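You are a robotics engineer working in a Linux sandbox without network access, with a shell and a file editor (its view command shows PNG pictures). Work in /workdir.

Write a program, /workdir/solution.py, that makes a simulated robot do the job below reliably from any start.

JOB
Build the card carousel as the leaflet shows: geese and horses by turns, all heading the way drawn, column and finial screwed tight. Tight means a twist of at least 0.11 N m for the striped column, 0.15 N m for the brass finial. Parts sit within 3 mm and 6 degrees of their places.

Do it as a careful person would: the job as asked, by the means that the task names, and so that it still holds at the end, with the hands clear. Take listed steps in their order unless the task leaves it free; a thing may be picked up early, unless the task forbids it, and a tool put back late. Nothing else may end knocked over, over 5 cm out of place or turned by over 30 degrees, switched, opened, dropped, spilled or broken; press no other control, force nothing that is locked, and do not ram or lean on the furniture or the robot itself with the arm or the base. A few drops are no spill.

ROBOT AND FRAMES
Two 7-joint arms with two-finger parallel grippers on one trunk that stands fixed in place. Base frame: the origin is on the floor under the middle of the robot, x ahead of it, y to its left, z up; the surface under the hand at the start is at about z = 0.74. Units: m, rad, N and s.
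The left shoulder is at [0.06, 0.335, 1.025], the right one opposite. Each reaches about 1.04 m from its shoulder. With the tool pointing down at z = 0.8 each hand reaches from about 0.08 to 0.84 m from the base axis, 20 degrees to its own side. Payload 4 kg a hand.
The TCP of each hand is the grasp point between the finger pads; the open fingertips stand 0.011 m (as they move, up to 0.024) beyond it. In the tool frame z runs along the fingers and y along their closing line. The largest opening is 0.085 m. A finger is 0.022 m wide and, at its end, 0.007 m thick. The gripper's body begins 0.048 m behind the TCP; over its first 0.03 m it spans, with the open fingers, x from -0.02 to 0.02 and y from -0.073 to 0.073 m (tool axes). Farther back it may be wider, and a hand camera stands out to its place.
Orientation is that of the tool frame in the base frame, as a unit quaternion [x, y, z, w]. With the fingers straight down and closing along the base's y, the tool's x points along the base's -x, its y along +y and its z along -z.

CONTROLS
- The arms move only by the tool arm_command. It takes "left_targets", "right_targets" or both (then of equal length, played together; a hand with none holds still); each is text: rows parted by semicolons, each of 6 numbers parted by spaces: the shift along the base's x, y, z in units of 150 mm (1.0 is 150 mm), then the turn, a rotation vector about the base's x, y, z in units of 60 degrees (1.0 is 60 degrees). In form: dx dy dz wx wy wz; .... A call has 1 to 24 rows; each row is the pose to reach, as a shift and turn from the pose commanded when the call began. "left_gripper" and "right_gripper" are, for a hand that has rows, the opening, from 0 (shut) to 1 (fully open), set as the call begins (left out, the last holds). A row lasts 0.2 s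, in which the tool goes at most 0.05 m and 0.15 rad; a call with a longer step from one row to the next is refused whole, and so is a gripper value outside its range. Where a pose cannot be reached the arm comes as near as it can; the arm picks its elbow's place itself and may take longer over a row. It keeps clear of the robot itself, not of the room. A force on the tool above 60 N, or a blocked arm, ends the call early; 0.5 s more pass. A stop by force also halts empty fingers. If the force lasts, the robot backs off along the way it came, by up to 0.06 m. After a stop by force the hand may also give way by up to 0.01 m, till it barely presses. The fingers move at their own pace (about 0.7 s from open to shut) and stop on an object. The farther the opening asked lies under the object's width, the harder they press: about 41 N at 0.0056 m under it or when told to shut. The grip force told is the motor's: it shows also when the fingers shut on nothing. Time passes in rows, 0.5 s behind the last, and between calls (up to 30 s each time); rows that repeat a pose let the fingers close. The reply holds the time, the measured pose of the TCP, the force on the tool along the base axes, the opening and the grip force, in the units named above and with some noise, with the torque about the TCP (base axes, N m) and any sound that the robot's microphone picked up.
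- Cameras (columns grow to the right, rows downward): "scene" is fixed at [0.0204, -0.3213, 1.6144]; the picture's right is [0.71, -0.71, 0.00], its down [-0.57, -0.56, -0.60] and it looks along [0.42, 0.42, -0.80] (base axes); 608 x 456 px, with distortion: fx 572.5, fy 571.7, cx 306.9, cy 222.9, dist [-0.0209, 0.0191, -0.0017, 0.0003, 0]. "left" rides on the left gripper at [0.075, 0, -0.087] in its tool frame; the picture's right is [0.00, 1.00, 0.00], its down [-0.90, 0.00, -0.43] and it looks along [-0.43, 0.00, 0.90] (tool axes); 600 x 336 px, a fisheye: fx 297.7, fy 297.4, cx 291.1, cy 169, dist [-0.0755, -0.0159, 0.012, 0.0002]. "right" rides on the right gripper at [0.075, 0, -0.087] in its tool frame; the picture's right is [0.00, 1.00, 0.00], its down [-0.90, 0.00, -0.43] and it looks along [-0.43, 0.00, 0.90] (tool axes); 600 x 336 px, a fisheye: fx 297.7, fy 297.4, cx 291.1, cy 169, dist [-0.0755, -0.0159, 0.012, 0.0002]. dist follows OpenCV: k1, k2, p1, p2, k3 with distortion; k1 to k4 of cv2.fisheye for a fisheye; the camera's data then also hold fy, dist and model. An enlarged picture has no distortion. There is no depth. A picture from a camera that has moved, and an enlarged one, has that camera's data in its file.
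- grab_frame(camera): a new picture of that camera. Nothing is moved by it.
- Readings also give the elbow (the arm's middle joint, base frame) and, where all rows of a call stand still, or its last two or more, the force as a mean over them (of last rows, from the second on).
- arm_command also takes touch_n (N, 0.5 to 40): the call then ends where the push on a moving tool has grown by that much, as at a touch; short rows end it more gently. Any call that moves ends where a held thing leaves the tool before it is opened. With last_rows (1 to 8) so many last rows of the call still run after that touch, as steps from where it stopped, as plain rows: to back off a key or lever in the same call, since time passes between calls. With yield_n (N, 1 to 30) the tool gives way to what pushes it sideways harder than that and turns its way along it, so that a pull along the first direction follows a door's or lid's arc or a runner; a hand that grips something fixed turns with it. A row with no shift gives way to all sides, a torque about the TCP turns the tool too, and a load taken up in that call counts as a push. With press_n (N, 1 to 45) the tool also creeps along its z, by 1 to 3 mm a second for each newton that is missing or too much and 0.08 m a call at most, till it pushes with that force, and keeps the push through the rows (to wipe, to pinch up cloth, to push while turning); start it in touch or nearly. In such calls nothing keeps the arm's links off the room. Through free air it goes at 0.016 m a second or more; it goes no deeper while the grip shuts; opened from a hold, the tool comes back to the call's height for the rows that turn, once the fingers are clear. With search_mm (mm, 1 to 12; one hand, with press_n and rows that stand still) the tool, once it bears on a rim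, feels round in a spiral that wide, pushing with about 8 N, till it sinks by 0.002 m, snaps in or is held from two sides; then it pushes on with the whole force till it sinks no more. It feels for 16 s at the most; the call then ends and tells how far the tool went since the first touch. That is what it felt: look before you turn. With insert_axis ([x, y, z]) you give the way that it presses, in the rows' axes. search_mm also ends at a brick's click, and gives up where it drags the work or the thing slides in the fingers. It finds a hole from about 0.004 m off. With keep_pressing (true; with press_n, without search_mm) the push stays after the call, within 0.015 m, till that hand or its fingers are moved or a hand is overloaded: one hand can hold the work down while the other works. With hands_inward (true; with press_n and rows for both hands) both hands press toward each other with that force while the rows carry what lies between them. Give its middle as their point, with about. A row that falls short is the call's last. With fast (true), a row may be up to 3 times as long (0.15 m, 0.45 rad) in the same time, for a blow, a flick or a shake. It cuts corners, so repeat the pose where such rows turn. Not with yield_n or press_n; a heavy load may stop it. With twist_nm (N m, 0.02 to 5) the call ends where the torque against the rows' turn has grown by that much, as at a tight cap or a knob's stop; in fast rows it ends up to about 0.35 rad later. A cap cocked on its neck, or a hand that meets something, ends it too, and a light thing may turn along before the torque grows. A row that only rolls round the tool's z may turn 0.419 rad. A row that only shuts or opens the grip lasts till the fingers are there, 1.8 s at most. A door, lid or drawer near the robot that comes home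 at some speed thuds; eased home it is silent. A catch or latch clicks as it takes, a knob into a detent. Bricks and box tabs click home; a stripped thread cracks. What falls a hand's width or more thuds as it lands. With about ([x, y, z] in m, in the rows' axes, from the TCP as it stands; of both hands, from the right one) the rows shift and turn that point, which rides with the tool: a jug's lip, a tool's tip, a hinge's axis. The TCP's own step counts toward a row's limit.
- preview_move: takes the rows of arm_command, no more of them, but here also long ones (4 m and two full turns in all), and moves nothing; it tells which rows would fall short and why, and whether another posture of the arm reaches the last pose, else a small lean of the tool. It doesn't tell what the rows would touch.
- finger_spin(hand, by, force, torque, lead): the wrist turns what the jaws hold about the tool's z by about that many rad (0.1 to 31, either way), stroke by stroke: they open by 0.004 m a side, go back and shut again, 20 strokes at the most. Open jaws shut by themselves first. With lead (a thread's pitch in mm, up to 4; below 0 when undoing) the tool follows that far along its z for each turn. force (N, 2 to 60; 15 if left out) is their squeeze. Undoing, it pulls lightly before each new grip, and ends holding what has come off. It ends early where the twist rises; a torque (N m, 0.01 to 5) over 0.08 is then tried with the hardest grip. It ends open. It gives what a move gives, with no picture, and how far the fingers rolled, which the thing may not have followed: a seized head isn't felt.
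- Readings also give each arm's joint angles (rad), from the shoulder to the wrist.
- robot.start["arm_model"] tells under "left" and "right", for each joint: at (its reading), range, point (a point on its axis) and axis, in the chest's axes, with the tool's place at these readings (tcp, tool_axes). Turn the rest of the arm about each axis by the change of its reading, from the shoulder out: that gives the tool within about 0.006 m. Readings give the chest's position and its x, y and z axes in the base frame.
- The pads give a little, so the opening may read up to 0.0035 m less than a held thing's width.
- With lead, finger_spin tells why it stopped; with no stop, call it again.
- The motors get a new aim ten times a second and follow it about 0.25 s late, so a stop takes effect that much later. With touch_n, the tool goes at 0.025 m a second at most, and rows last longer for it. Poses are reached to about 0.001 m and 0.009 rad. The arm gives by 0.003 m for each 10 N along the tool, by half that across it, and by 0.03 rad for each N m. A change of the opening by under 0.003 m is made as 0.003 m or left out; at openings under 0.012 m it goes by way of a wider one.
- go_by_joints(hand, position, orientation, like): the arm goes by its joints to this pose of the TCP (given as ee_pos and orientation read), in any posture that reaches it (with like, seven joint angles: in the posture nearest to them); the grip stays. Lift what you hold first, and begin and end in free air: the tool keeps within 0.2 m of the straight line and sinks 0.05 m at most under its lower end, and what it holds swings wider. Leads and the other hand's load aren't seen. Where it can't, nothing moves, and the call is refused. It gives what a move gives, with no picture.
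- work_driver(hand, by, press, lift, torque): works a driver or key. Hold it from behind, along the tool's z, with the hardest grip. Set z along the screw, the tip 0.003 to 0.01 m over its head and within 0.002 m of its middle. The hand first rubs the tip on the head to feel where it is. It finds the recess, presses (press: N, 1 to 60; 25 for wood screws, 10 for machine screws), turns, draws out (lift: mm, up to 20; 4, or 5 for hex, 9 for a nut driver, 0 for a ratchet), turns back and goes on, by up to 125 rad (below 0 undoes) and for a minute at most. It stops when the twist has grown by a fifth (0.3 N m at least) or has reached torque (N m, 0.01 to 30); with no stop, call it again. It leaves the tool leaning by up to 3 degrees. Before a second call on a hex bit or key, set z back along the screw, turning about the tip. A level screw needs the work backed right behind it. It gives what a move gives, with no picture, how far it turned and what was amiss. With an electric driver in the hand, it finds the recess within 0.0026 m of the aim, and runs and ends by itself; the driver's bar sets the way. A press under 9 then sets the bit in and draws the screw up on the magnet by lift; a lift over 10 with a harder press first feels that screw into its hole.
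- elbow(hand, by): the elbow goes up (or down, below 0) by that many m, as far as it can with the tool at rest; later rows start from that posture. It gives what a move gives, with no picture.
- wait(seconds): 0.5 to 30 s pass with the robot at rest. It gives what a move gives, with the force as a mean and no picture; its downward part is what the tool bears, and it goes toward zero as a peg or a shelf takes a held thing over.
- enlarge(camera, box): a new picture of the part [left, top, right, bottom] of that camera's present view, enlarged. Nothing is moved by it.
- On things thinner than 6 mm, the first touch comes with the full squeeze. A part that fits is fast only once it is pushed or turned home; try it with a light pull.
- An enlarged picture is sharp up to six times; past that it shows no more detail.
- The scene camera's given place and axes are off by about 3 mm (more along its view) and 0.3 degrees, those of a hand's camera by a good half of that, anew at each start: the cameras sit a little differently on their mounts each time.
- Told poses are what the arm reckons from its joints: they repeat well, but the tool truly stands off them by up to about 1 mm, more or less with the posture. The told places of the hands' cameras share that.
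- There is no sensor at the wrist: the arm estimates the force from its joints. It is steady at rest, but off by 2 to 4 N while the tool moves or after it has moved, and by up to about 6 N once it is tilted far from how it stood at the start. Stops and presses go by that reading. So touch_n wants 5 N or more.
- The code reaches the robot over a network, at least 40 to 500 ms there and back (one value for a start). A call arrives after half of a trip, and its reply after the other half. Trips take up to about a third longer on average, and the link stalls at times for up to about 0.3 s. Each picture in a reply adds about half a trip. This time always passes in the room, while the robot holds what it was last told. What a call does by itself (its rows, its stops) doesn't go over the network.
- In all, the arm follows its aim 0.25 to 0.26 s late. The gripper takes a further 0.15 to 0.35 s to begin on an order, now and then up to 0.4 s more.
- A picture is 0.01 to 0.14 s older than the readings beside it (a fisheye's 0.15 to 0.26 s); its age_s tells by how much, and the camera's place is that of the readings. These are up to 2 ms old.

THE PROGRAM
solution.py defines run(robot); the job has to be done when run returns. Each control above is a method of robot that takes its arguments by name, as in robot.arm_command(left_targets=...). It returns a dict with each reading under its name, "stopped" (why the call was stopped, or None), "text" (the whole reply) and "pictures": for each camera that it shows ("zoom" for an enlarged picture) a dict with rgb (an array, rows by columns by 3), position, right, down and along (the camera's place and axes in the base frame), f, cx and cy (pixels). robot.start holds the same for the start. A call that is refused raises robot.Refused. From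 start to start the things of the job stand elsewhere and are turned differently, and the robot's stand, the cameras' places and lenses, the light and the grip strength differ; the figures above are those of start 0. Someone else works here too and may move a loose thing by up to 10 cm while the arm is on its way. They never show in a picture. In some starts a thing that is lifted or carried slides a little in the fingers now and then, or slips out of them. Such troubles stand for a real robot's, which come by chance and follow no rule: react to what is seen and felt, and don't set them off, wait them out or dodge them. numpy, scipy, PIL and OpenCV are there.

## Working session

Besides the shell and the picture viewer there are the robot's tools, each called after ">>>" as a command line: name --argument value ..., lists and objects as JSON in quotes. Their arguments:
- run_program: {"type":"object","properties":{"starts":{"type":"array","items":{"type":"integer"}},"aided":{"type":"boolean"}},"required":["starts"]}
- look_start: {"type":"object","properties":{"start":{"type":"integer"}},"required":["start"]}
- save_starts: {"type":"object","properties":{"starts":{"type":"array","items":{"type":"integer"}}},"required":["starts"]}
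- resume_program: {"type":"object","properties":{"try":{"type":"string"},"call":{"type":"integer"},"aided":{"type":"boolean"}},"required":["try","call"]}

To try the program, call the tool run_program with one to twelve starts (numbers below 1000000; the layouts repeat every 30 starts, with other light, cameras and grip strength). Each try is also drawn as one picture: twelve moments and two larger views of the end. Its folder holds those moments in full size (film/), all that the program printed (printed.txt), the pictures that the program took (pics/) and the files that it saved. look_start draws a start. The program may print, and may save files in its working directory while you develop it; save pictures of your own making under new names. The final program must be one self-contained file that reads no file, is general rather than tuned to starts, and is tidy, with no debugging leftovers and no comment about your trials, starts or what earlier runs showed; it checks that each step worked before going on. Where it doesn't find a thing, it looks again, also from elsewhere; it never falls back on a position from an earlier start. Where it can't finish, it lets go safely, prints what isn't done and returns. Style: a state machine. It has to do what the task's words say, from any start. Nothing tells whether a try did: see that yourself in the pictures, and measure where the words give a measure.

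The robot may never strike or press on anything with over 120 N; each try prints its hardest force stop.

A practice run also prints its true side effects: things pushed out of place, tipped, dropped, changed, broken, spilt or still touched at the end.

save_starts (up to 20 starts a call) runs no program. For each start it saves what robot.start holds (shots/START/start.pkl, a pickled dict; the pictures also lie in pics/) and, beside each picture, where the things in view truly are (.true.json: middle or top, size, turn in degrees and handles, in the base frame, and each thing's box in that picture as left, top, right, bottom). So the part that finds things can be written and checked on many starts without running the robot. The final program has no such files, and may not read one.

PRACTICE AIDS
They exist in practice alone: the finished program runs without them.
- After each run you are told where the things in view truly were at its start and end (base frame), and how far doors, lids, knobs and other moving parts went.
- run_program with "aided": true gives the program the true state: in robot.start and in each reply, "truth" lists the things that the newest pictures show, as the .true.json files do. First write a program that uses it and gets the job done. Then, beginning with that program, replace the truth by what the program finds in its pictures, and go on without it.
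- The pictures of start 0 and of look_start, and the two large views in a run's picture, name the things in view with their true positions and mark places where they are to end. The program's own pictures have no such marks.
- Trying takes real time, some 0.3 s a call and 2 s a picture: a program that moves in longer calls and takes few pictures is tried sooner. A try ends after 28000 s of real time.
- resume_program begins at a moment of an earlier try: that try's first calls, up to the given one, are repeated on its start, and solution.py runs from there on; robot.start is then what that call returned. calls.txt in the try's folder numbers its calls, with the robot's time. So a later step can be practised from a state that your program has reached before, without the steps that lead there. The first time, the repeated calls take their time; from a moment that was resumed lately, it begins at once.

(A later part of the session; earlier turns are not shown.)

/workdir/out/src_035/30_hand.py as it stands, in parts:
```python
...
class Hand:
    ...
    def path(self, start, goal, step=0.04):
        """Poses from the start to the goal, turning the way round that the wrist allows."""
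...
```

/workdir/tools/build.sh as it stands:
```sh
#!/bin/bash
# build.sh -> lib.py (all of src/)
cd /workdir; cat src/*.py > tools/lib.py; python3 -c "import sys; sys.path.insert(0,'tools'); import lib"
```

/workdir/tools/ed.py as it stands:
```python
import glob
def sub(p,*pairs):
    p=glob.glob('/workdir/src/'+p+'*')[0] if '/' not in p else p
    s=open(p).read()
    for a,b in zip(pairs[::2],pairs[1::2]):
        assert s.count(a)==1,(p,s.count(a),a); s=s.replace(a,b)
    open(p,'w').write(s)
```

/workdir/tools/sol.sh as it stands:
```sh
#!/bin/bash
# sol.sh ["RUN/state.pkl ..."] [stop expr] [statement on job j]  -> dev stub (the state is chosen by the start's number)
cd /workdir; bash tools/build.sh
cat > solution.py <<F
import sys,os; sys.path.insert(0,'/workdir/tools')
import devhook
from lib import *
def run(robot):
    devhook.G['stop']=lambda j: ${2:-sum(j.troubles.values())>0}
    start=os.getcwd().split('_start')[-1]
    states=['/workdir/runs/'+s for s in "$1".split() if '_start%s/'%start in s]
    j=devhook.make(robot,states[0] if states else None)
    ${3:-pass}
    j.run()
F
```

```bash
cd /workdir && sed -n 205,252p runs/065_start132/log.txt | cut -c1-230; sed -n 348,361p runs/065_start132/log.txt | cut -c1-260
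```

```text
[291 582s] == MOUNT goose 4 t=618 previews 126
[296 596s]    f059_goose_locate_carousel sup 0.64 p [540.5  16.  773. ] loc [0.4 0.6 0. ] rot [ 0.   0.  -0.2] 
[298 600s]    f060_goose_measure_mouth sup 1.00 p [550.8  67.  783. ] loc [ 0.2 -0.1  0. ] rot [0. 0. 0.] 
[298 600s]    f061_goose_measure_foot sup 1.00 p [552.1  67.4 807.8] loc [-0.6  0.2 -0. ] rot [ 0. -0.  0.] TRUE d[-1. -0.  1.] tilt 0 yaw 168.0 (est lean 0.4 yaw -192)
[299 601s]       glance foot [551.91, 67.6, 808.0]
[300 602s]       r {'touch_n': 9} p [545.8  67.4 892.7] F [ 0.5 -1.7 -0.4] Tz 0.31 w 2.9 g 23   
[301 603s]       glance foot [550.84, 66.84, 790.45]
[302 604s]       r {'touch_n': 9} p [546.   67.4 888.3] F [ 1.2 -1.6 -1.5] Tz 0.26 w 2.9 g 22   
[303 605s]       glance foot [550.87, 67.16, 786.07]
[304 610s]       r {'touch_n': 6} p [545.9  67.8 875.9] F [ 0.3 -1.8 -1. ] Tz 0.32 w 2.9 g 23   
[305 612s]       r {'right_gripper': 0.2} p [545.9  67.8 875.9] F [ 0.  -1.8 -1. ] Tz 0.33 w 16.7 g 0   
[306 613s] == CHECK goose 4 t=644 previews 130
[311 622s]    f062_goose_locate_carousel sup 0.67 p [540.6  15.8 773. ] loc [ 0.2 -0.4  0. ] rot [0.  0.  1.1] 
[315 629s]    f063_goose_inspect sup 0.86 p [550.1  65.9 773.4] loc [-0.2  1.   0. ] rot [ 4.2  0.  -0.5] TRUE d[-1.  0.  0.] tilt 4 yaw 169.0 (est lean 4.2 yaw -191)
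[315 631s]    f064_goose_fit_freely sup 0.86 p [550.1  66.  773.7] loc [ 0.  -0.   0.3] rot [-0.  0. -0.] TRUE d[-1.  0. -0.] tilt 4 yaw 169.0 (est lean 4.2 yaw -191)
[315 631s] == STRAIGHTEN goose 4 t=667 previews 135
[317 636s]       r {'right_gripper': 0.2823529411764706} p [ 380.2 -559.7 1050.4] F [ 1.5 -1.9 -0.6] Tz 0.05 w 23.9 g 0   
[321 642s]    f065_goose_locate_carousel sup 0.54 p [540.3  16.4 773. ] loc [-0.1  0.6  0. ] rot [ 0.   0.  -0.6] 
[323 644s]       r {'touch_n': 10} p [545.5  68.2 875. ] F [ 1.5 -3.1 -1. ] Tz 0.29 w 23.9 g 0   
[324 646s]       r {'right_gripper': 0.0} p [545.9  68.  875.5] F [ 1.1 -2.6 -1.3] Tz 0.25 w 2.9 g 23   
[325 649s]       r {'right_gripper': 0.2823529411764706} p [546.   68.  875.5] F [ 1.1 -2.7 -1.4] Tz 0.25 w 23.9 g 0   
[326 650s] == CHECK goose 4 t=694 previews 138
[331 657s]    f066_goose_locate_carousel sup 0.72 p [540.8  15.4 773. ] loc [ 0.2 -1.1  0. ] rot [0.  0.  0.9] 
[335 665s]    f067_goose_inspect sup 0.85 p [550.2  66.3 773.4] loc [-0.1  0.3  0. ] rot [ 2.2  0.  -0.7] TRUE d[-1. -0.  0.] tilt 2 yaw 169.0 (est lean 2.2 yaw -191)
[335 668s]    f068_goose_fit_freely sup 0.86 p [550.1  66.4 774.1] loc [ 0.1 -0.   0.7] rot [-0.  0. -0.] TRUE d[-0. -0. -1.] tilt 2 yaw 169.0 (est lean 2.1 yaw -191)
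[335 668s] == STRAIGHTEN goose 4 t=717 previews 143
[340 681s]    f069_goose_locate_carousel sup 0.53 p [540.4  16.3 773. ] loc [-0.1  0.9  0. ] rot [ 0.   0.  -0.5] 
[342 684s]       r {'touch_n': 10} p [546.   68.4 874.7] F [-0.4 -1.9 -1.9] Tz 0.27 w 23.9 g 0   
[343 685s]       r {'right_gripper': 0.0} p [546.2  68.2 875.8] F [-0.6 -1.9 -2.6] Tz 0.23 w 2.9 g 23   
[344 689s]       r {'right_gripper': 0.2823529411764706} p [546.3  68.3 874.8] F [ 0.1 -1.4 -3.3] Tz 0.18 w 23.9 g 0   
[345 690s] == CHECK goose 4 t=745 previews 146
[350 699s]    f070_goose_locate_carousel sup 0.72 p [540.7  15.6 773. ] loc [ 0.  -0.7  0. ] rot [0.  0.  0.4] 
[354 707s]    f071_goose_inspect sup 0.84 p [550.   65.8 773.4] loc [-0.2  0.9  0. ] rot [ 4.2 -0.  -0.4] TRUE d[-1.  0.  0.] tilt 4 yaw 169.0 (est lean 4.2 yaw -191)
[354 709s]    f072_goose_fit_freely sup 0.85 p [550.   65.9 774.1] loc [ 0.1 -0.   0.7] rot [-0.  0. -0.] TRUE d[-1.  0. -0.] tilt 4 yaw 169.0 (est lean 4.2 yaw -191)
[354 709s] == STRAIGHTEN goose 4 t=768 previews 151
[356 715s]       l {'hand': 'left'} p [ 379.9  560.2 1050.1] F [0.9 0.6 0.8] Tz 0.27 w 42.5 g 0   
[356 715s]       JOINTS left go_by_joints [-0.63, 0.21, -0.01, 1.6, 0.0, 1.32, 0.8]
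[360 722s]    f073_goose_locate_carousel sup 0.54 p [540.5  16.2 773. ] loc [0.  0.7 0. ] rot [ 0.   0.  -0.5] 
[362 725s]       r {'touch_n': 10} p [545.9  68.2 875.6] F [-1.2 -1.1 -1.8] Tz 0.15 w 23.9 g 0   
[363 726s]       r {'right_gripper': 0.0} p [546.1  67.9 875.6] F [-1.  -1.3 -1.5] Tz 0.16 w 2.9 g 23   
[364 730s]       r {'right_gripper': 0.2823529411764706} p [546.1  67.9 875.6] F [-0.9 -1.4 -1.7] Tz 0.16 w 23.9 g 0   
[365 732s] == CHECK goose 4 t=799 previews 154
[370 742s]    f074_goose_locate_carousel sup 0.73 p [540.5  15.9 773. ] loc [-0.1 -0.3  0. ] rot [0.  0.  0.5] 
[374 750s]    f075_goose_inspect sup 0.83 p [549.6  66.5 773.4] loc [ 0.1  0.6 -0. ] rot [-0.   0.  -0.5] TRUE d[-1.  1.  0.] tilt 0 yaw 169.0 (est lean 0.0 yaw -191)
[374 752s]    f076_goose_fit_freely sup 0.83 p [549.6  66.5 773.2] loc [-0.   0.  -0.2] rot [ 0. -0.  0.] TRUE d[-1.  1.  0.] tilt 0 yaw 169.0 (est lean 0.0 yaw -191)
[374 752s] == FIND goose 5 t=822 previews 159
[374 752s]    truth [('dec', 786, 0), ('goo', 824, 0), ('goo', 824, 0)]
[381 768s]    f077_goose_fit_best sup 0.95 p [ 597.6 -288.2  750.4] loc [-0.7  0.7  0. ] rot [  0.    0.  -10.4] TRUE d[-1.  0.  0.] tilt 0 yaw -90.0 (est lean 0.0 yaw -90)
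[508 1053s] == REVIEW canopy 9 t=1122 previews 220
[510 1059s]    f114_canopy_locate_carousel sup 0.54 p [539.9  16.1 773. ] loc [-1.  -0.3  0. ] rot [0.  0.  0.2] 
[514 1067s]    f115_canopy_in_its_seat sup 0.61 p [580.  -17.4 773.4] loc [ 0.6 -0.3  0. ] rot [-0.1  0.   0. ] 
[514 1068s]    f116_canopy_in_its_seat sup 0.54 p [549.5  67.  773.4] loc [-0.1  0.2  0. ] rot [ 4.  0. -0.] 
[514 1068s]    f117_canopy_in_its_seat sup 0.81 p [491.7  -1.5 773.4] loc [0.5 0.7 0. ] rot [ 0. -0. -0.] 
[514 1069s]    f118_canopy_in_its_seat sup 0.87 p [501.   49.8 773.4] loc [-0.4  0.5  0. ] rot [-0.  0.  0.] 
[514 1070s]    f119_canopy_in_its_seat sup 0.80 p [589.4  33.5 773.4] loc [-0.1 -0.6 -0. ] rot [-0.1  0.  -0. ] 
[514 1070s]    f120_canopy_in_its_seat sup 0.78 p [530.6 -34.5 773.4] loc [ 0.1  0.6 -0. ] rot [0.1 0.  0. ] 
[514 1070s] == CHECK goose 8 t=1140 previews 224
[517 1081s]    f121_goose_locate_carousel sup 0.61 p [540.8  15.4 773. ] loc [ 0.6 -1.   0. ] rot [0.  0.  0.8] 
[521 1089s]    f122_goose_inspect sup 0.81 p [549.3  66.  773.4] loc [0.2 0.7 0. ] rot [ 4.2 -0.  -0.3] TRUE d[-1.  0.  0.] tilt 4 yaw 170.0 (est lean 4.2 yaw -190)
[521 1091s]    f123_goose_fit_freely sup 0.81 p [549.3  66.  773.7] loc [ 0.  -0.   0.3] rot [ 0. -0. -0.] TRUE d[-1.  0. -0.] tilt 4 yaw 170.0 (est lean 4.2 yaw -190)
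[521 1091s] == FIND canopy 9 t=1165 previews 229
[521 1091s]    truth [('dec', 786, 0), ('goo', 824, 0), ('goo', 824, 0), ('goo', 824, 4), ('hor', 824, 0), ('hor', 824, 0), ('hor', 824, 0)]
```

```bash
cd /workdir && python - <<'E'
import sys; sys.path.insert(0,'tools')
from ed import sub
sub('50_job','''            part.checked = False
        self.reviewed = True
''','''            part.checked = False
        self.reviewed = True
        self.straightenings.clear()
''')
E
bash tools/sol.sh "" "sum(j.troubles.values())>9" "devhook.inject({145:[1,9],146:[2,11],147:[0,5,10],174:[]})"; cat solution.py
```

```text
import sys,os; sys.path.insert(0,'/workdir/tools')
import devhook
from lib import *
def run(robot):
    devhook.G['stop']=lambda j: sum(j.troubles.values())>9
    start=os.getcwd().split('_start')[-1]
    states=['/workdir/runs/'+s for s in "".split() if '_start%s/'%start in s]
    j=devhook.make(robot,states[0] if states else None)
    devhook.inject({145:[1,9],146:[2,11],147:[0,5,10],174:[]})
    j.run()
```

>>> run_program --starts '[145,146,147,125,129,174]' --aided true

```text
start 145: the program ran to its end; ended at 2510 s after 1568 calls; force stops 0; side effects: none; picture: runs/069_start145/film.png
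truly, at the start (base frame, m): carousel base middle [0.578, -0.094, 0.78], turned -89.0 degrees; plastic washer middle [0.411, 0.038, 0.759], turned -89.0 degrees; carousel deck middle [0.438, 0.158, 0.762], turned -89.0 degrees; carousel goose middle [0.556, -0.25, 0.801], turned -89.0 degrees; carousel horse middle [0.557, -0.325, 0.801], turned -89.0 degrees; carousel goose middle [0.639, -0.398, 0.801], turned -89.0 degrees; carousel horse middle [0.636, -0.248, 0.801], turned -89.0 degrees; carousel goose middle [0.637, -0.323, 0.801], turned -89.0 degrees; carousel horse middle [0.559, -0.4, 0.801], turned -89.0 degrees; striped canopy middle [0.6, 0.171, 0.773], turned -89.0 degrees; pennant flag middle [0.448, -0.35, 0.777], turned -89.0 degrees; striped column middle [0.616, 0.041, 0.814], turned -89.0 degrees; brass finial middle [0.429, -0.26, 0.762], turned -122.0 degrees; carousel project board middle [0.523, -0.095, 0.751], turned -89.0 degrees
truly, at the end (base frame, m): carousel base middle [0.579, -0.093, 0.78], turned -106.0 degrees; carousel deck middle [0.579, -0.093, 0.786], turned 136.0 degrees; carousel goose middle [0.529, -0.081, 0.824], turned -104.0 degrees; carousel horse middle [0.63, -0.106, 0.824], turned 76.0 degrees; carousel goose middle [0.594, -0.144, 0.824], turned 17.0 degrees; carousel horse middle [0.544, -0.131, 0.824], turned -44.0 degrees; carousel goose middle [0.615, -0.056, 0.824], turned 137.0 degrees; carousel horse middle [0.565, -0.043, 0.824], turned -164.0 degrees; striped canopy middle [0.541, 0.086, 0.775], turned -118.0 degrees; pennant flag middle [0.448, -0.35, 0.777], turned -89.0 degrees; striped column middle [0.579, -0.093, 0.865], turned 105.0 degrees; brass finial middle [0.429, -0.26, 0.762], turned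 -122.0 degrees; tree layer middle [0.626, -0.665, 0.799], turned -90.0 degrees; battery light bar middle [0.579, -0.665, 0.757], turned -90.0 degrees; scalloped mount middle [0.674, -0.665, 0.799], turned -90.0 degrees; grass layer middle [0.725, -0.665, 0.799], turned -90.0 degrees
MOUNT: the left arm did not get through: the held thing left the tool (injected)
PICK: no room for the right hand
FIND: the canopy is not in sight
FIND: the canopy is not in sight
FIND: the canopy is not in sight
FIND: the canopy is not in sight
FIND: the canopy is not in sight
FIND: the canopy is not in sight
FIND: the canopy is not in sight
PICK: no room for the right hand

start 146: the program ran to its end; ended at 1675 s after 1139 calls; force stops 0; side effects: none; picture: runs/069_start146/film.png
truly, at the start (base frame, m): carousel base middle [0.624, -0.079, 0.78], turned -91.0 degrees; plastic washer middle [0.46, 0.057, 0.759], turned -91.0 degrees; carousel deck middle [0.492, 0.177, 0.762], turned -91.0 degrees; carousel goose middle [0.597, -0.234, 0.801], turned -91.0 degrees; carousel horse middle [0.596, -0.309, 0.801], turned -91.0 degrees; carousel goose middle [0.675, -0.385, 0.801], turned -91.0 degrees; carousel horse middle [0.677, -0.235, 0.801], turned -91.0 degrees; carousel goose middle [0.676, -0.31, 0.801], turned -91.0 degrees; carousel horse middle [0.595, -0.384, 0.801], turned -91.0 degrees; striped canopy middle [0.654, 0.185, 0.773], turned -91.0 degrees; pennant flag middle [0.486, -0.331, 0.777], turned -91.0 degrees; striped column middle [0.735, 0.065, 0.764], turned 0.0 degrees; brass finial middle [0.445, -0.215, 0.762], turned 32.0 degrees; tree layer middle [0.676, -0.665, 0.799], turned -90.0 degrees; battery light bar middle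 [0.629, -0.665, 0.757], turned -90.0 degrees; scalloped mount middle [0.724, -0.665, 0.799], turned -90.0 degrees
truly, at the end (base frame, m): carousel base middle [0.624, -0.079, 0.78], turned -108.0 degrees; carousel deck middle [0.623, -0.079, 0.786], turned -139.0 degrees; carousel goose middle [0.572, -0.089, 0.824], turned -79.0 degrees; carousel horse middle [0.606, -0.128, 0.824], turned -19.0 degrees; carousel goose middle [0.657, -0.119, 0.824], turned 42.0 degrees; carousel horse middle [0.589, -0.04, 0.824], turned -139.0 degrees; carousel goose middle [0.64, -0.03, 0.824], turned 161.0 degrees; carousel horse middle [0.674, -0.069, 0.824], turned 101.0 degrees; striped canopy middle [0.624, -0.079, 0.896], turned -54.0 degrees; pennant flag middle [0.624, -0.091, 0.962], turned -91.0 degrees; striped column middle [0.624, -0.079, 0.865], turned -9.0 degrees; brass finial middle [0.624, -0.079, 0.933], turned 75.0 degrees; battery light bar middle [0.629, -0.665, 0.757], turned -90.0 degrees; tree layer middle [0.676, -0.665, 0.799], turned -90.0 degrees; scalloped mount middle [0.724, -0.665, 0.799], turned -90.0 degrees
MOUNT: the right arm did not get through: the held thing left the tool (injected)
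MOUNT: the right arm did not get through: stopped in row 3 (right hand): the held thing left the tool; the commanded pose is now the measured one
The carousel is built.

start 147: the program ran to its end; ended at 3717 s after 1981 calls; force stops 0; side effects: none; picture: runs/069_start147/film.png
truly, at the start (base frame, m): carousel base middle [0.507, 0.015, 0.78], turned -89.0 degrees; plastic washer middle [0.341, 0.149, 0.759], turned -89.0 degrees; carousel deck middle [0.318, 0.284, 0.762], turned 19.0 degrees; carousel goose middle [0.483, -0.14, 0.801], turned -89.0 degrees; carousel horse middle [0.484, -0.215, 0.801], turned -89.0 degrees; carousel goose middle [0.565, -0.289, 0.801], turned -89.0 degrees; carousel horse middle [0.563, -0.14, 0.801], turned -89.0 degrees; carousel goose middle [0.564, -0.214, 0.801], turned -89.0 degrees; carousel horse middle [0.485, -0.29, 0.801], turned -89.0 degrees; striped canopy middle [0.576, 0.284, 0.773], turned -6.0 degrees; pennant flag middle [0.374, -0.239, 0.777], turned -89.0 degrees; striped column middle [0.678, 0.054, 0.755], turned -165.0 degrees; brass finial middle [0.399, -0.115, 0.762], turned 125.0 degrees; carousel project board middle [0.452, 0.015, 0.751], turned -89.0 degrees; carousel leaflet middle [0.808, 0.031, 0.873], turned -92.0 degrees; tree layer middle [0.576, -0.565, 0.799], turned -90.0 degrees
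truly, at the end (base frame, m): carousel base middle [0.509, 0.016, 0.78], turned -119.0 degrees; carousel deck middle [0.509, 0.016, 0.786], turned -90.0 degrees; carousel goose middle [0.535, -0.029, 0.824], turned 30.0 degrees; carousel horse middle [0.561, 0.017, 0.824], turned 90.0 degrees; carousel goose middle [0.457, 0.016, 0.824], turned -90.0 degrees; carousel horse middle [0.417, -0.031, 0.75], turned -144.0 degrees; carousel goose middle [0.535, 0.061, 0.824], turned 150.0 degrees; carousel horse middle [0.483, 0.061, 0.824], turned -149.0 degrees; striped canopy middle [0.509, 0.016, 0.896], turned -137.0 degrees; pennant flag middle [0.508, 0.003, 0.962], turned -93.0 degrees; striped column middle [0.509, 0.016, 0.865], turned -66.0 degrees; brass finial middle [0.509, 0.016, 0.933], turned 133.0 degrees; tree layer middle [0.576, -0.565, 0.799], turned -90.0 degrees; battery light bar middle [0.529, -0.565, 0.757], turned -90.0 degrees; scalloped mount middle [0.624, -0.565, 0.799], turned -90.0 degrees; grass layer middle [0.675, -0.565, 0.799], turned -90.0 degrees
MOUNT: the right arm did not get through: the held thing left the tool (injected)
MOUNT: the left arm did not get through: the held thing left the tool (injected)
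FIND: the goose is not in sight
FIND: the goose is not in sight
FIND: the goose is not in sight
MOUNT: the right arm did not get through: stopped in row 8 (right hand): the held thing left the tool; the commanded pose is now the measured one
CHECK: the goose does not sit in its place
RELAY: the right arm did not get through: stopped in row 4 (right hand): the held thing left the tool; the commanded pose is now the measured one
MOUNT: the left arm did not get through: the held thing left the tool (injected)
Not done: horse

start 125: the program ran to its end; ended at 1621 s after 959 calls; force stops 0; side effects: none; picture: runs/069_start125/film.png
truly, at the start (base frame, m): carousel base middle [0.499, -0.036, 0.78], turned -92.0 degrees; plastic washer middle [0.338, 0.104, 0.759], turned -92.0 degrees; carousel deck middle [0.332, 0.234, 0.762], turned -161.0 degrees; carousel goose middle [0.469, -0.19, 0.801], turned -92.0 degrees; carousel horse middle [0.467, -0.265, 0.801], turned -92.0 degrees; carousel goose middle [0.545, -0.342, 0.801], turned -92.0 degrees; carousel horse middle [0.549, -0.193, 0.801], turned -92.0 degrees; carousel goose middle [0.547, -0.267, 0.801], turned -92.0 degrees; carousel horse middle [0.465, -0.34, 0.801], turned -92.0 degrees; striped canopy middle [0.573, 0.218, 0.773], turned 5.0 degrees; pennant flag middle [0.356, -0.284, 0.777], turned -92.0 degrees; striped column middle [0.665, 0.024, 0.755], turned 144.0 degrees; brass finial middle [0.41, -0.226, 0.762], turned -170.0 degrees; carousel project board middle [0.444, -0.034, 0.751], turned -92.0 degrees; tree layer middle [0.576, -0.615, 0.799], turned -90.0 degrees; carousel leaflet middle [0.803, -0.02, 0.873], turned -95.0 degrees
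truly, at the end (base frame, m): carousel base middle [0.497, -0.035, 0.78], turned -108.0 degrees; carousel deck middle [0.497, -0.035, 0.786], turned 73.0 degrees; carousel goose middle [0.46, -0.071, 0.824], turned -47.0 degrees; carousel horse middle [0.448, -0.02, 0.824], turned -107.0 degrees; carousel goose middle [0.485, 0.015, 0.824], turned -167.0 degrees; carousel horse middle [0.535, 0.001, 0.824], turned 132.0 degrees; carousel goose middle [0.547, -0.05, 0.824], turned 75.0 degrees; carousel horse middle [0.51, -0.086, 0.824], turned 13.0 degrees; striped canopy middle [0.497, -0.035, 0.896], turned 46.0 degrees; pennant flag middle [0.498, -0.048, 0.962], turned -89.0 degrees; striped column middle [0.497, -0.035, 0.865], turned -1.0 degrees; brass finial middle [0.497, -0.035, 0.933], turned -131.0 degrees; tree layer middle [0.576, -0.615, 0.799], turned -90.0 degrees; battery light bar middle [0.529, -0.615, 0.757], turned -90.0 degrees; scalloped mount middle [0.624, -0.615, 0.799], turned -90.0 degrees; grass layer middle [0.675, -0.615, 0.799], turned -90.0 degrees
The carousel is built.

start 129: the program ran to its end; ended at 1941 s after 1521 calls; force stops 0; side effects: cr flag is still touched; picture: runs/069_start129/film.png
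truly, at the start (base frame, m): carousel base middle [0.469, 0.021, 0.78], turned -88.0 degrees; plastic washer middle [0.3, 0.15, 0.759], turned -88.0 degrees; carousel deck middle [0.325, 0.271, 0.762], turned -88.0 degrees; carousel goose middle [0.45, -0.135, 0.801], turned -88.0 degrees; carousel horse middle [0.453, -0.21, 0.801], turned -88.0 degrees; carousel goose middle [0.535, -0.282, 0.801], turned -88.0 degrees; carousel horse middle [0.53, -0.133, 0.801], turned -88.0 degrees; carousel goose middle [0.533, -0.207, 0.801], turned -88.0 degrees; carousel horse middle [0.455, -0.285, 0.801], turned -88.0 degrees; striped canopy middle [0.487, 0.286, 0.773], turned -88.0 degrees; pennant flag middle [0.344, -0.237, 0.777], turned -88.0 degrees; striped column middle [0.597, 0.062, 0.755], turned -30.0 degrees; brass finial middle [0.28, -0.157, 0.762], turned -167.0 degrees; carousel project board middle [0.414, 0.019, 0.751], turned -88.0 degrees; tree layer middle [0.526, -0.565, 0.799], turned -90.0 degrees; carousel leaflet middle [0.739, 0.03, 0.873], turned -88.0 degrees
truly, at the end (base frame, m): carousel base middle [0.469, 0.022, 0.78], turned -100.0 degrees; carousel deck middle [0.469, 0.022, 0.786], turned -64.0 degrees; carousel goose middle [0.422, -0.001, 0.824], turned -64.0 degrees; carousel horse middle [0.465, -0.03, 0.824], turned -4.0 degrees; carousel goose middle [0.512, -0.007, 0.824], turned 56.0 degrees; carousel horse middle [0.515, 0.045, 0.824], turned 117.0 degrees; carousel goose middle [0.473, 0.074, 0.824], turned 176.0 degrees; carousel horse middle [0.426, 0.051, 0.824], turned -124.0 degrees; striped canopy middle [0.469, 0.022, 0.896], turned -116.0 degrees; pennant flag middle [0.518, -0.065, 0.751], turned -161.0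 degrees; striped column middle [0.469, 0.022, 0.865], turned -36.0 degrees; brass finial middle [0.469, 0.022, 0.933], turned 30.0 degrees; carousel project board middle [0.414, 0.019, 0.751], turned -88.0 degrees; carousel leaflet middle [0.739, 0.03, 0.873], turned -88.0 degrees
MOUNT: the left arm did not get through: stopped in row 8 (left hand): the held thing left the tool; the commanded pose is now the measured one
PICK: no hand can get at the flag
PICK: no hand can get at the flag
PICK: no hand can get at the flag
PICK: no hand can get at the flag
PICK: no hand can get at the flag
CHECK: the flag does not sit in its place
PICK: the fingers did not close on the flag
PICK: no hand can get at the flag
PICK: the fingers did not close on the flag

start 174: the program ran to its end; ended at 1287 s after 876 calls; force stops 0; side effects: none; picture: runs/069_start174/film.png
truly, at the start (base frame, m): carousel base middle [0.514, -0.046, 0.78], turned -92.0 degrees; plastic washer middle [0.352, 0.094, 0.759], turned -92.0 degrees; carousel deck middle [0.386, 0.213, 0.762], turned -92.0 degrees; carousel goose middle [0.484, -0.2, 0.801], turned -92.0 degrees; carousel horse middle [0.482, -0.275, 0.801], turned -92.0 degrees; carousel goose middle [0.56, -0.352, 0.801], turned -92.0 degrees; carousel horse middle [0.564, -0.203, 0.801], turned -92.0 degrees; carousel goose middle [0.562, -0.277, 0.801], turned -92.0 degrees; carousel horse middle [0.48, -0.35, 0.801], turned -92.0 degrees; striped canopy middle [0.548, 0.218, 0.773], turned -92.0 degrees; pennant flag middle [0.372, -0.295, 0.777], turned -92.0 degrees; striped column middle [0.646, 0.081, 0.755], turned 142.0 degrees; brass finial middle [0.376, -0.144, 0.762], turned -113.0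 degrees; carousel project board middle [0.459, -0.044, 0.751], turned -92.0 degrees; scalloped mount middle [0.624, -0.615, 0.799], turned -90.0 degrees; tree layer middle [0.576, -0.615, 0.799], turned -90.0 degrees
truly, at the end (base frame, m): carousel base middle [0.516, -0.047, 0.78], turned -125.0 degrees; carousel deck middle [0.516, -0.047, 0.786], turned 134.0 degrees; carousel goose middle [0.479, -0.083, 0.824], turned -47.0 degrees; carousel horse middle [0.466, -0.033, 0.824], turned -106.0 degrees; carousel goose middle [0.504, 0.004, 0.824], turned -165.0 degrees; carousel horse middle [0.554, -0.01, 0.824], turned 134.0 degrees; carousel goose middle [0.566, -0.061, 0.824], turned 74.0 degrees; carousel horse middle [0.529, -0.097, 0.824], turned 14.0 degrees; striped canopy middle [0.515, -0.047, 0.896], turned 174.0 degrees; pennant flag middle [0.515, -0.06, 0.962], turned -92.0 degrees; striped column middle [0.516, -0.047, 0.865], turned 164.0 degrees; brass finial middle [0.516, -0.047, 0.933], turned -158.0 degrees; tree layer middle [0.576, -0.615, 0.799], turned -90.0 degrees; battery light bar middle [0.529, -0.615, 0.757], turned -90.0 degrees; scalloped mount middle [0.624, -0.615, 0.799], turned -90.0 degrees; grass layer middle [0.675, -0.615, 0.799], turned -90.0 degrees
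The carousel is built.
```

```bash
cd /workdir; grep -n "TROUBLE\|DROP\|TRUTH" runs/069_start129/log.txt | cut -c1-200; n=$(grep -n "TROUBLE" runs/069_start129/log.txt | head -1 | cut -d: -f1); sed -n "$((n-8)),\$p" runs/069_start129/log.txt | grep -v "preview \|glance" | cut -c1-210 | head -120
```

```text
504:[706 1617s] !! TROUBLE the left arm did not get through: stopped in row 8 (left hand): the held thing left the tool; the commanded pose is now the measured one
510:[727 1640s]    TRUTH [([0.343, -0.237, 0.777], -88.0, 4), ([0.343, -0.235, 0.778], -88.0, 0), ([0.342, -0.235, 0.803], -89.0, 1), ([0.343, -0.235, 0.823], -89.0, 1), ([0.489, -0.086, 0.751], -72.0
534:[738 1684s] !! TROUBLE no hand can get at the flag
537:[757 1708s]    TRUTH [([0.489, -0.086, 0.751], -72.0, 90)]
544:[763 1728s] !! TROUBLE no hand can get at the flag
547:[782 1752s]    TRUTH [([0.489, -0.086, 0.751], -72.0, 90)]
554:[789 1772s] !! TROUBLE no hand can get at the flag
561:[810 1804s]    TRUTH [([0.489, -0.086, 0.751], -72.0, 90)]
568:[816 1822s] !! TROUBLE no hand can get at the flag
571:[835 1846s]    TRUTH [([0.489, -0.086, 0.751], -72.0, 90)]
578:[842 1868s] !! TROUBLE no hand can get at the flag
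585:[863 1897s]    TRUTH [([0.489, -0.086, 0.751], -72.0, 90)]
614:[900 1967s] !! TROUBLE the flag does not sit in its place
620:[919 1990s]    TRUTH [([0.518, -0.065, 0.751], -160.0, 90)]
649:[935 2035s] !! TROUBLE the fingers did not close on the flag
656:[957 2063s]    TRUTH [([0.518, -0.065, 0.751], -161.0, 90)]
663:[964 2082s] !! TROUBLE no hand can get at the flag
668:[984 2109s]    TRUTH [([0.518, -0.065, 0.751], -161.0, 90)]
680:[998 2139s] !! TROUBLE the fingers did not close on the flag
[695 1594s] == PICK flag 11 t=1353 previews 294
[696 1598s]    plan 0.78 w5 o19 left z [0.0, -0.27, -0.96] x [-0.03, 0.96, -0.27]
[697 1599s]       l {'left_gripper': 0.22352941176470587} p [ 379.6  560.  1049.8] F [-1.6  0.6  0.1] Tz 0.26 w 18.4 g 0   
[699 1604s]    f165_flag_last_look sup 0.58 p [ 342.8 -223.7  749.1] loc [0.  1.1 0. ] rot [-0.4 -0.   5.4] TRUE d[  1. -11.  -1.] tilt 4 yaw -88.0 (est lean 4.2 yaw -83)
[701 1606s]       l {'touch_n': 10} p [ 343.5 -223.5  811.9] F [-0.7  0.   0.6] Tz 0.12 w 18.4 g 0   
[702 1608s]       l {'left_gripper': 0.0} p [ 342.7 -224.3  811.9] F [-1.3  0.4  0.4] Tz 0.16 w 4.8 g 21   
[704 1614s] == MOUNT flag 11 t=1375 previews 298
[706 1617s]       l {} p [491.3 -32.  994.9] F [-2.4  0.9 -0.7] Tz 0.26 w 0.0 g 20 stopped in row 8 (left hand): the held thing left the tool; the commanded pose is now the  ['heard: thud'] 
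[706 1617s] !! TROUBLE the left arm did not get through: stopped in row 8 (left hand): the held thing left the tool; the commanded pose is now the measured one
[706 1617s] == RECOVER flag 11 t=1378 previews 301
[707 1618s]       l {'left_gripper': 0.1411764705882353} p [491.6 -31.6 995. ] F [-3.   1.  -0.6] Tz 0.31 w 12.0 g 0   
[708 1619s] == SURVEY flag 11 t=1381 previews 301
[710 1622s]       l {'left_gripper': 1.0} p [ 316.1  215.3 1033. ] F [-0.4  0.2  0.6] Tz 0.16 w 84.8 g 0   
[720 1633s]       r {'right_gripper': 1.0} p [ 315.3 -123.8 1032.9] F [ 1.5 -0.5  1. ] Tz 0.07 w 84.8 g 0   
[727 1640s]    TRUTH [([0.343, -0.237, 0.777], -88.0, 4), ([0.343, -0.235, 0.778], -88.0, 0), ([0.342, -0.235, 0.803], -89.0, 1), ([0.343, -0.235, 0.823], -89.0, 1), ([0.489, -0.086, 0.751], -72.0, 90)]
[727 1644s]    mat [415.  19. 749.] 2 leaflet [641.  29. 740.] 2 base [469.  25. 780.]; flag [492. -36. 961.]
[727 1644s] == FIND flag 11 t=1406 previews 318
[727 1644s]    truth [('dec', 786, 0), ('goo', 824, 0), ('goo', 824, 0), ('goo', 824, 0), ('hor', 824, 0), ('hor', 824, 0), ('hor', 824, 0)]
[733 1659s]    f166_flag_fit_best sup 0.34 p [484.5 -28.7 930. ] loc [-8.1 -6.9 -2.2] rot [-22.2  18.8  14.2] TRUE d[  -7.  -50. -204.] tilt 90 yaw -72.0 (est lean 28.7 yaw -70)
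[733 1659s]    f167_flag_fit_best sup 0.00 p [487.1 -39.2 749. ] loc [ 2.7 -4.6  0. ] rot [ 0.   0.  26.4] TRUE d[  2. -47. -26.] tilt 90 yaw -72.0 (est lean 0.0 yaw -61)
[733 1659s]    f168_flag_fit_best sup 0.00 p [496.1 -33.3 749. ] loc [ 2.7 -4.6  0. ] rot [ 0.   0.  26.4] TRUE d[ -7. -53. -26.] tilt 90 yaw -72.0 (est lean 0.0 yaw -241)
[733 1660s]    f169_flag_fit_best sup 0.00 p [493.4 -45.4 749. ] loc [ 5.8 -7.2  0. ] rot [  0.    0.  -27.1] TRUE d[ -4. -41. -26.] tilt 90 yaw -72.0 (est lean 0.0 yaw -55)
[733 1660s]    f170_flag_fit_best sup 0.00 p [486.8 -33.8 749. ] loc [ 2.7 -4.6  0. ] rot [ 0.   0.  26.4] TRUE d[  2. -52. -26.] tilt 90 yaw -72.0 (est lean 0.0 yaw -121)
[733 1661s]    f171_flag_fit_best sup 0.00 p [496.  -33.3 749. ] loc [ 5.3  0.2 -0. ] rot [  0.    0.  -14.7] TRUE d[ -7. -53. -26.] tilt 90 yaw -72.0 (est lean 0.0 yaw 18)
[733 1661s]    f172_flag_fit_best sup 0.00 p [491.3 -30.9 749. ] loc [ 2.7 -4.6  0. ] rot [ 0.   0.  26.4] TRUE d[ -2. -55. -26.] tilt 90 yaw -72.0 (est lean 0.0 yaw -181)
[733 1664s]    f173_flag_fit_best sup 0.34 p [482.4  -9.4 927.6] loc [-17.2   5.3  -7.6] rot [ 1.1 15.5 -7.9] TRUE d[  -5.  -63. -198.] tilt 90 yaw -72.0 (est lean 40.2 yaw -77)
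[733 1664s]    f174_flag_fit_best sup 0.00 p [497.3 -30.2 749. ] loc [-4.7  2.8  0. ] rot [ 0.   0.  10.1] TRUE d[ -8. -56. -26.] tilt 90 yaw -72.0 (est lean 0.0 yaw -59)
[733 1665s]    f175_flag_fit_best sup 0.00 p [499.7 -31.4 749. ] loc [ 2.7 -4.6 -0. ] rot [ 0.   0.  26.4] TRUE d[-11. -55. -26.] tilt 90 yaw -72.0 (est lean 0.0 yaw -223)
[733 1666s]    f176_flag_fit_best sup 0.00 p [498.  -35.7 749. ] loc [ 1.7  0.2 -0. ] rot [ 0.   0.  12.7] TRUE d[ -9. -50. -26.] tilt 90 yaw -72.0 (est lean 0.0 yaw 3)
[733 1667s]    f177_flag_fit_best sup 0.00 p [491.  -34.8 749. ] loc [ 2.7 -4.6  0. ] rot [ 0.   0.  26.4] TRUE d[ -2. -51. -26.] tilt 90 yaw -72.0 (est lean 0.0 yaw -103)
[733 1667s]    f178_flag_fit_best sup 0.00 p [499.5 -31.4 749. ] loc [ 5.3  0.2 -0. ] rot [  0.    0.  -14.7] TRUE d[-11. -55. -26.] tilt 90 yaw -72.0 (est lean 0.0 yaw 36)
[733 1668s]    f179_flag_fit_best sup 0.00 p [494.4 -30.6 749. ] loc [ 2.7 -4.6 -0. ] rot [ 0.   0.  26.4] TRUE d[ -5. -55. -26.] tilt 90 yaw -72.0 (est lean 0.0 yaw -163)
[733 1668s]    f180_flag_fit_best sup 0.37 p [481.6 -10.9 924.2] loc [ 3.1  0.2 -2.2] rot [ 0.1 -4.8  0.1] TRUE d[  -5.  -63. -196.] tilt 90 yaw -72.0 (est lean 36.2 yaw -77)
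[733 1669s]    f181_flag_fit_best sup 0.38 p [508.2 -39.6 977.2] loc [-1.   1.2 -6.5] rot [ 0.1 -3.3 -0. ] TRUE d[  -7.  -62. -205.] tilt 90 yaw -72.0 (est lean 137.1 yaw -257)
[733 1670s]    f182_flag_fit_freely sup 0.41 p [508.9 -37.8 976.4] loc [-1.1 -1.2  1.3] rot [-0.1  5.  -0. ] TRUE d[  -8.  -61. -203.] tilt 90 yaw -72.0 (est lean 141.2 yaw -257)
[738 1682s]    f183_flag_fit_best sup 0.73 p [456.7 -83.4 751.3] loc [-1.8 -4.5 -1. ] rot [0.  2.  1.9] TRUE d[  5. -11.  -0.] tilt 90 yaw -72.0 (est lean 90.0 yaw 18)
[738 1683s]    f184_flag_fit_freely sup 0.73 p [456.7 -83.4 751.3] loc [ 0. -0. -0.] rot [-0. -0.  0.] TRUE d[  5. -11.  -0.] tilt 90 yaw -72.0 (est lean 90.0 yaw 18)
[738 1683s] == PICK flag 11 t=1442 previews 326
[738 1684s] !! TROUBLE no hand can get at the flag
[738 1684s] == RECOVER flag 11 t=1442 previews 326
[739 1687s] == SURVEY flag 11 t=1448 previews 326
[757 1708s]    TRUTH [([0.489, -0.086, 0.751], -72.0, 90)]
[757 1715s]    mat [415.  19. 749.] 2 leaflet [641.  29. 740.] 2 base [467.  21. 780.]; flag [485. -73. 747.]
[757 1715s] == FIND flag 11 t=1472 previews 344
[757 1715s]    truth [('dec', 786, 0), ('goo', 824, 0), ('goo', 824, 0), ('goo', 824, 0), ('hor', 824, 0), ('hor', 824, 0), ('hor', 824, 0)]
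[763 1726s]    f185_flag_fit_best sup 0.80 p [456.8 -84.5 751.8] loc [ 3.3 -5.  -1.7] rot [-0.1 -2.   3.1] TRUE d[  5. -10.  -1.] tilt 90 yaw -72.0 (est lean 90.0 yaw 18)
[763 1727s]    f186_flag_fit_freely sup 0.81 p [456.8 -84.5 751.8] loc [-0. -0.  0.] rot [0. 0. 0.] TRUE d[  5. -10.  -1.] tilt 90 yaw -72.0 (est lean 90.0 yaw 18)
[763 1727s] == PICK flag 11 t=1487 previews 348
[763 1728s] !! TROUBLE no hand can get at the flag
[763 1728s] == RECOVER flag 11 t=1487 previews 348
[764 1732s] == SURVEY flag 11 t=1493 previews 348
[782 1752s]    TRUTH [([0.489, -0.086, 0.751], -72.0, 90)]
[782 1757s]    mat [415.  19. 749.] 2 leaflet [641.  29. 740.] 2 base [469.  21. 780.]; flag [483. -73. 747.]
[782 1757s] == FIND flag 11 t=1516 previews 366
[782 1757s]    truth [('dec', 786, 0), ('goo', 824, 0), ('goo', 824, 0), ('goo', 824, 0), ('hor', 824, 0), ('hor', 824, 0), ('hor', 824, 0)]
[789 1770s]    f187_flag_fit_best sup 0.76 p [456.3 -84.  751.1] loc [ 1.2 -4.3 -0.4] rot [-0.4  1.6  2.5] TRUE d[  6. -11.   0.] tilt 90 yaw -72.0 (est lean 90.4 yaw 28)
[789 1771s]    f188_flag_fit_freely sup 0.82 p [456.3 -84.3 751.4] loc [ 0.3 -0.4 -0. ] rot [-0.4 -0.2  3.7] TRUE d[  6. -11.  -0.] tilt 90 yaw -72.0 (est lean 90.8 yaw 26)
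[789 1771s] == PICK flag 11 t=1534 previews 370
[789 1772s] !! TROUBLE no hand can get at the flag
[789 1772s] == RECOVER flag 11 t=1534 previews 370
[790 1775s] == SURVEY flag 11 t=1539 previews 370
[792 1781s]       r {'hand': 'right'} p [ 380.2 -559.8 1049.9] F [1.1 0.5 0.3] Tz 0.08 w 84.8 g 0   
[792 1781s]       JOINTS right go_by_joints [-0.65, 0.22, -0.03, 1.6, 0.01, 1.33, 0.79]
[802 1795s]       l {'hand': 'left'} p [ 380.3  559.4 1049.7] F [-0.8  1.6  0.7] Tz 0.20 w 84.8 g 0   
[802 1795s]       JOINTS left go_by_joints [-0.65, 0.22, -0.04, 1.6, 0.0, 1.33, 0.79]
[810 1804s]    TRUTH [([0.489, -0.086, 0.751], -72.0, 90)]
[810 1808s]    mat [415.  19. 749.] 2 leaflet [641.  29. 740.] 2 base [467.  21. 780.]; flag [487. -73. 747.]
[810 1808s] == FIND flag 11 t=1575 previews 388
[810 1808s]    truth [('dec', 786, 0), ('goo', 824, 0), ('goo', 824, 0), ('goo', 824, 0), ('hor', 824, 0), ('hor', 824, 0), ('hor', 824, 0)]
[816 1820s]    f189_flag_fit_best sup 0.76 p [456.4 -83.8 751.6] loc [ 1.9 -4.8 -3.9] rot [-0.1 -2.1  3.4] TRUE d[  5. -11.  -1.] tilt 90 yaw -72.0 (est lean 90.0 yaw 18)
[816 1821s]    f190_flag_fit_freely sup 0.77 p [456.4 -83.8 751.6] loc [ 0.  0. -0.] rot [-0. -0. -0.] TRUE d[  5. -11.  -1.] tilt 90 yaw -72.0 (est lean 90.0 yaw 19)
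[816 1821s] == PICK flag 11 t=1591 previews 392
[816 1822s] !! TROUBLE no hand can get at the flag
[816 1822s] == RECOVER flag 11 t=1591 previews 392
[817 1826s] == SURVEY flag 11 t=1596 previews 392
[835 1846s]    TRUTH [([0.489, -0.086, 0.751], -72.0, 90)]
[835 1851s]    mat [415.  19. 749.] 2 leaflet [641.  29. 740.] 2 base [467.  21. 780.]; flag [485. -73. 747.]
[835 1851s] == FIND flag 11 t=1620 previews 410
[835 1851s]    truth [('dec', 786, 0), ('goo', 824, 0), ('goo', 824, 0), ('goo', 824, 0), ('hor', 824, 0), ('hor', 824, 0), ('hor', 824, 0)]
[842 1866s]    f191_flag_fit_best sup 0.76 p [456.3 -83.9 750.8] loc [ 0.4 -3.9 -2.1] rot [0.2 2.1 3.8] TRUE d[  6. -11.   0.] tilt 90 yaw -72.0 (est lean 89.9 yaw 16)
[842 1867s]    f192_flag_fit_freely sup 0.76 p [456.3 -83.9 750.7] loc [-0.  0.  0.] rot [0. 0. 0.] TRUE d[  6. -11.   0.] tilt 90 yaw -72.0 (est lean 89.9 yaw 16)
[842 1867s] == PICK flag 11 t=1638 previews 414
[842 1868s] !! TROUBLE no hand can get at the flag
[842 1868s] == RECOVER flag 11 t=1638 previews 414
[843 1871s] == SURVEY flag 11 t=1643 previews 414
[845 1876s]       r {'hand': 'right'} p [ 379.7 -560.1 1050.1] F [0.7 1.3 0.7] Tz 0.11 w 84.8 g 0   
[845 1876s]       JOINTS right go_by_joints [-0.66, 0.22, -0.04, 1.6, 0.01, 1.33, 0.79]
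[855 1889s]       l {'hand': 'left'} p [ 379.9  560.2 1049.9] F [-1.   0.4  0.1] Tz 0.12 w 84.8 g 0   
[855 1889s]       JOINTS left go_by_joints [-0.66, 0.22, -0.04, 1.6, 0.0, 1.32, 0.8]
[863 1897s]    TRUTH [([0.489, -0.086, 0.751], -72.0, 90)]
[863 1902s]    mat [415.  19. 749.] 2 leaflet [641.  29. 740.] 2 base [467.  25. 780.]; flag [491. -71. 747.]
[863 1902s] == FIND flag 11 t=1677 previews 432
[863 1902s]    truth [('dec', 786, 0), ('goo', 824, 0), ('goo', 824, 0), ('goo', 824, 0), ('hor', 824, 0), ('hor', 824, 0), ('hor', 824, 0)]
[869 1916s]    f193_flag_fit_best sup 0.72 p [516.8 -64.  751. ] loc [0.4 4.2 1.8] rot [-0.3  2.2 -3.7] TRUE d[ -1. -13.  -0.] tilt 90 yaw -72.0 (est lean 89.8 yaw -159)
[869 1917s]    f194_flag_fit_freely sup 0.72 p [516.8 -64.  751. ] loc [-0.  0.  0.] rot [-0.  0.  0.] TRUE d[ -1. -13.  -0.] tilt 90 yaw -72.0 (est lean 89.8 yaw -159)
[869 1917s] == PICK flag 11 t=1696 previews 436
[870 1921s]    plan 1.64 w5 o13 left z [0.66, 0.26, -0.71] x [0.69, 0.18, 0.7]
[871 1922s]       l {'left_gripper': 0.15294117647058825} p [ 379.9  560.  1050. ] F [-1.7  1.5 -0.3] Tz 0.18 w 12.4 g 0   
[874 1927s]    f195_flag_last_look sup 0.72 p [519.7 -63.5 751. ] loc [ 0.4  0.  -2.9] rot [-0.   0.1  0. ] TRUE d[ -4. -14.  -0.] tilt 90 yaw -72.0 (est lean 89.8 yaw -159)
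[876 1929s]       l {'touch_n': 10} p [462.7 -84.2 774.6] F [-1.4  0.  -1.2] Tz 0.14 w 12.4 g 0   
[877 1930s]       l {'left_gripper': 0.0} p [462.5 -84.3 774.8] F [-1.6  0.1 -1.1] Tz 0.11 w 4.8 g 21   
[878 1932s] == MOUNT flag 11 t=1716 previews 440
[881 1938s]    f196_flag_locate_carousel sup 0.62 p [469.9  22.9 872. ] loc [ 1.7 -3.2  0. ] rot [0. 0. 0.] 
[882 1938s]    f197_flag_measure_mouth sup 1.00 p [469.7  22.2 947. ] loc [ 0.1 -0.7  0. ] rot [0. 0. 0.] 
[884 1940s]    f198_flag_measure_mouth sup 1.00 p [469.9  22.5 947. ] loc [0.1 0.4 0. ] rot [0. 0. 0.] 
[885 1941s]    f199_flag_measure_load sup 0.74 p [467.2  18.3 971.9] loc [-0.2 -3.7 -0.2] rot [-3.4 -0.1  0.7] TRUE d[11. -3.  8.] tilt 180 yaw -29.0 (est lean 3.5 yaw -28)
[887 1944s]       l {'touch_n': 9} p [ 481.5   44.  1017.1] F [-1.2  1.6  0.2] Tz 0.25 w 4.8 g 20   
[889 1946s]       l {'touch_n': 9} p [ 481.7   43.5 1011.5] F [-1.9  2.3  1. ] Tz 0.32 w 4.8 g 21   
[891 1950s]       l {'touch_n': 6} p [ 481.6   43.3 1000.6] F [-1.   2.3  6.9] Tz 0.31 w 4.8 g 21   
[892 1954s]       l {'touch_n': 8} p [ 481.8   42.4 1000.5] F [-0.7  1.8 13.8] Tz 0.23 w 4.8 g 21   
[893 1957s]       l {'left_gripper': 0.15294117647058825} p [ 481.7   42.3 1000.7] F [-0.4  2.6  0.6] Tz 0.17 w 12.8 g 0  ['heard: thud, thud'] 
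[894 1958s] == CHECK flag 11 t=1734 previews 444
[896 1960s]    f200_flag_locate_carousel sup 0.50 p [469.2  21.6 872. ] loc [-1.  -0.5  0. ] rot [0. 0. 0.] 
[900 1967s]    f201_flag_inspect sup 0.27 p [468.7  23.1 934.1] loc [-1.1  1.1  0.1] rot [5.4 6.2 1.8] TRUE d[  48.  -84. -211.] tilt 90 yaw -160.0 (est lean 8.2 yaw -26)
[900 1967s]    f202_flag_fit_freely sup 0.22 p [464.4  28.9 929.8] loc [-6.   2.8 -5.2] rot [-0.5  5.8 -6.8] TRUE d[  49.  -89. -207.] tilt 90 yaw -160.0 (est lean 13.1 yaw -33)
[900 1967s] !! TROUBLE the flag does not sit in its place
[900 1967s] == RECOVER flag 11 t=1743 previews 448
[900 1967s] == SURVEY flag 11 t=1743 previews 448
[902 1972s]       l {'left_gripper': 1.0} p [ 326.6  153.4 1032.1] F [-1.7  1.2  0.5] Tz 0.16 w 85.2 g 0   
[911 1982s]       l {'hand': 'left'} p [ 379.7  559.9 1050.1] F [-2.   1.6 -0.5] Tz 0.11 w 85.2 g 0   
```

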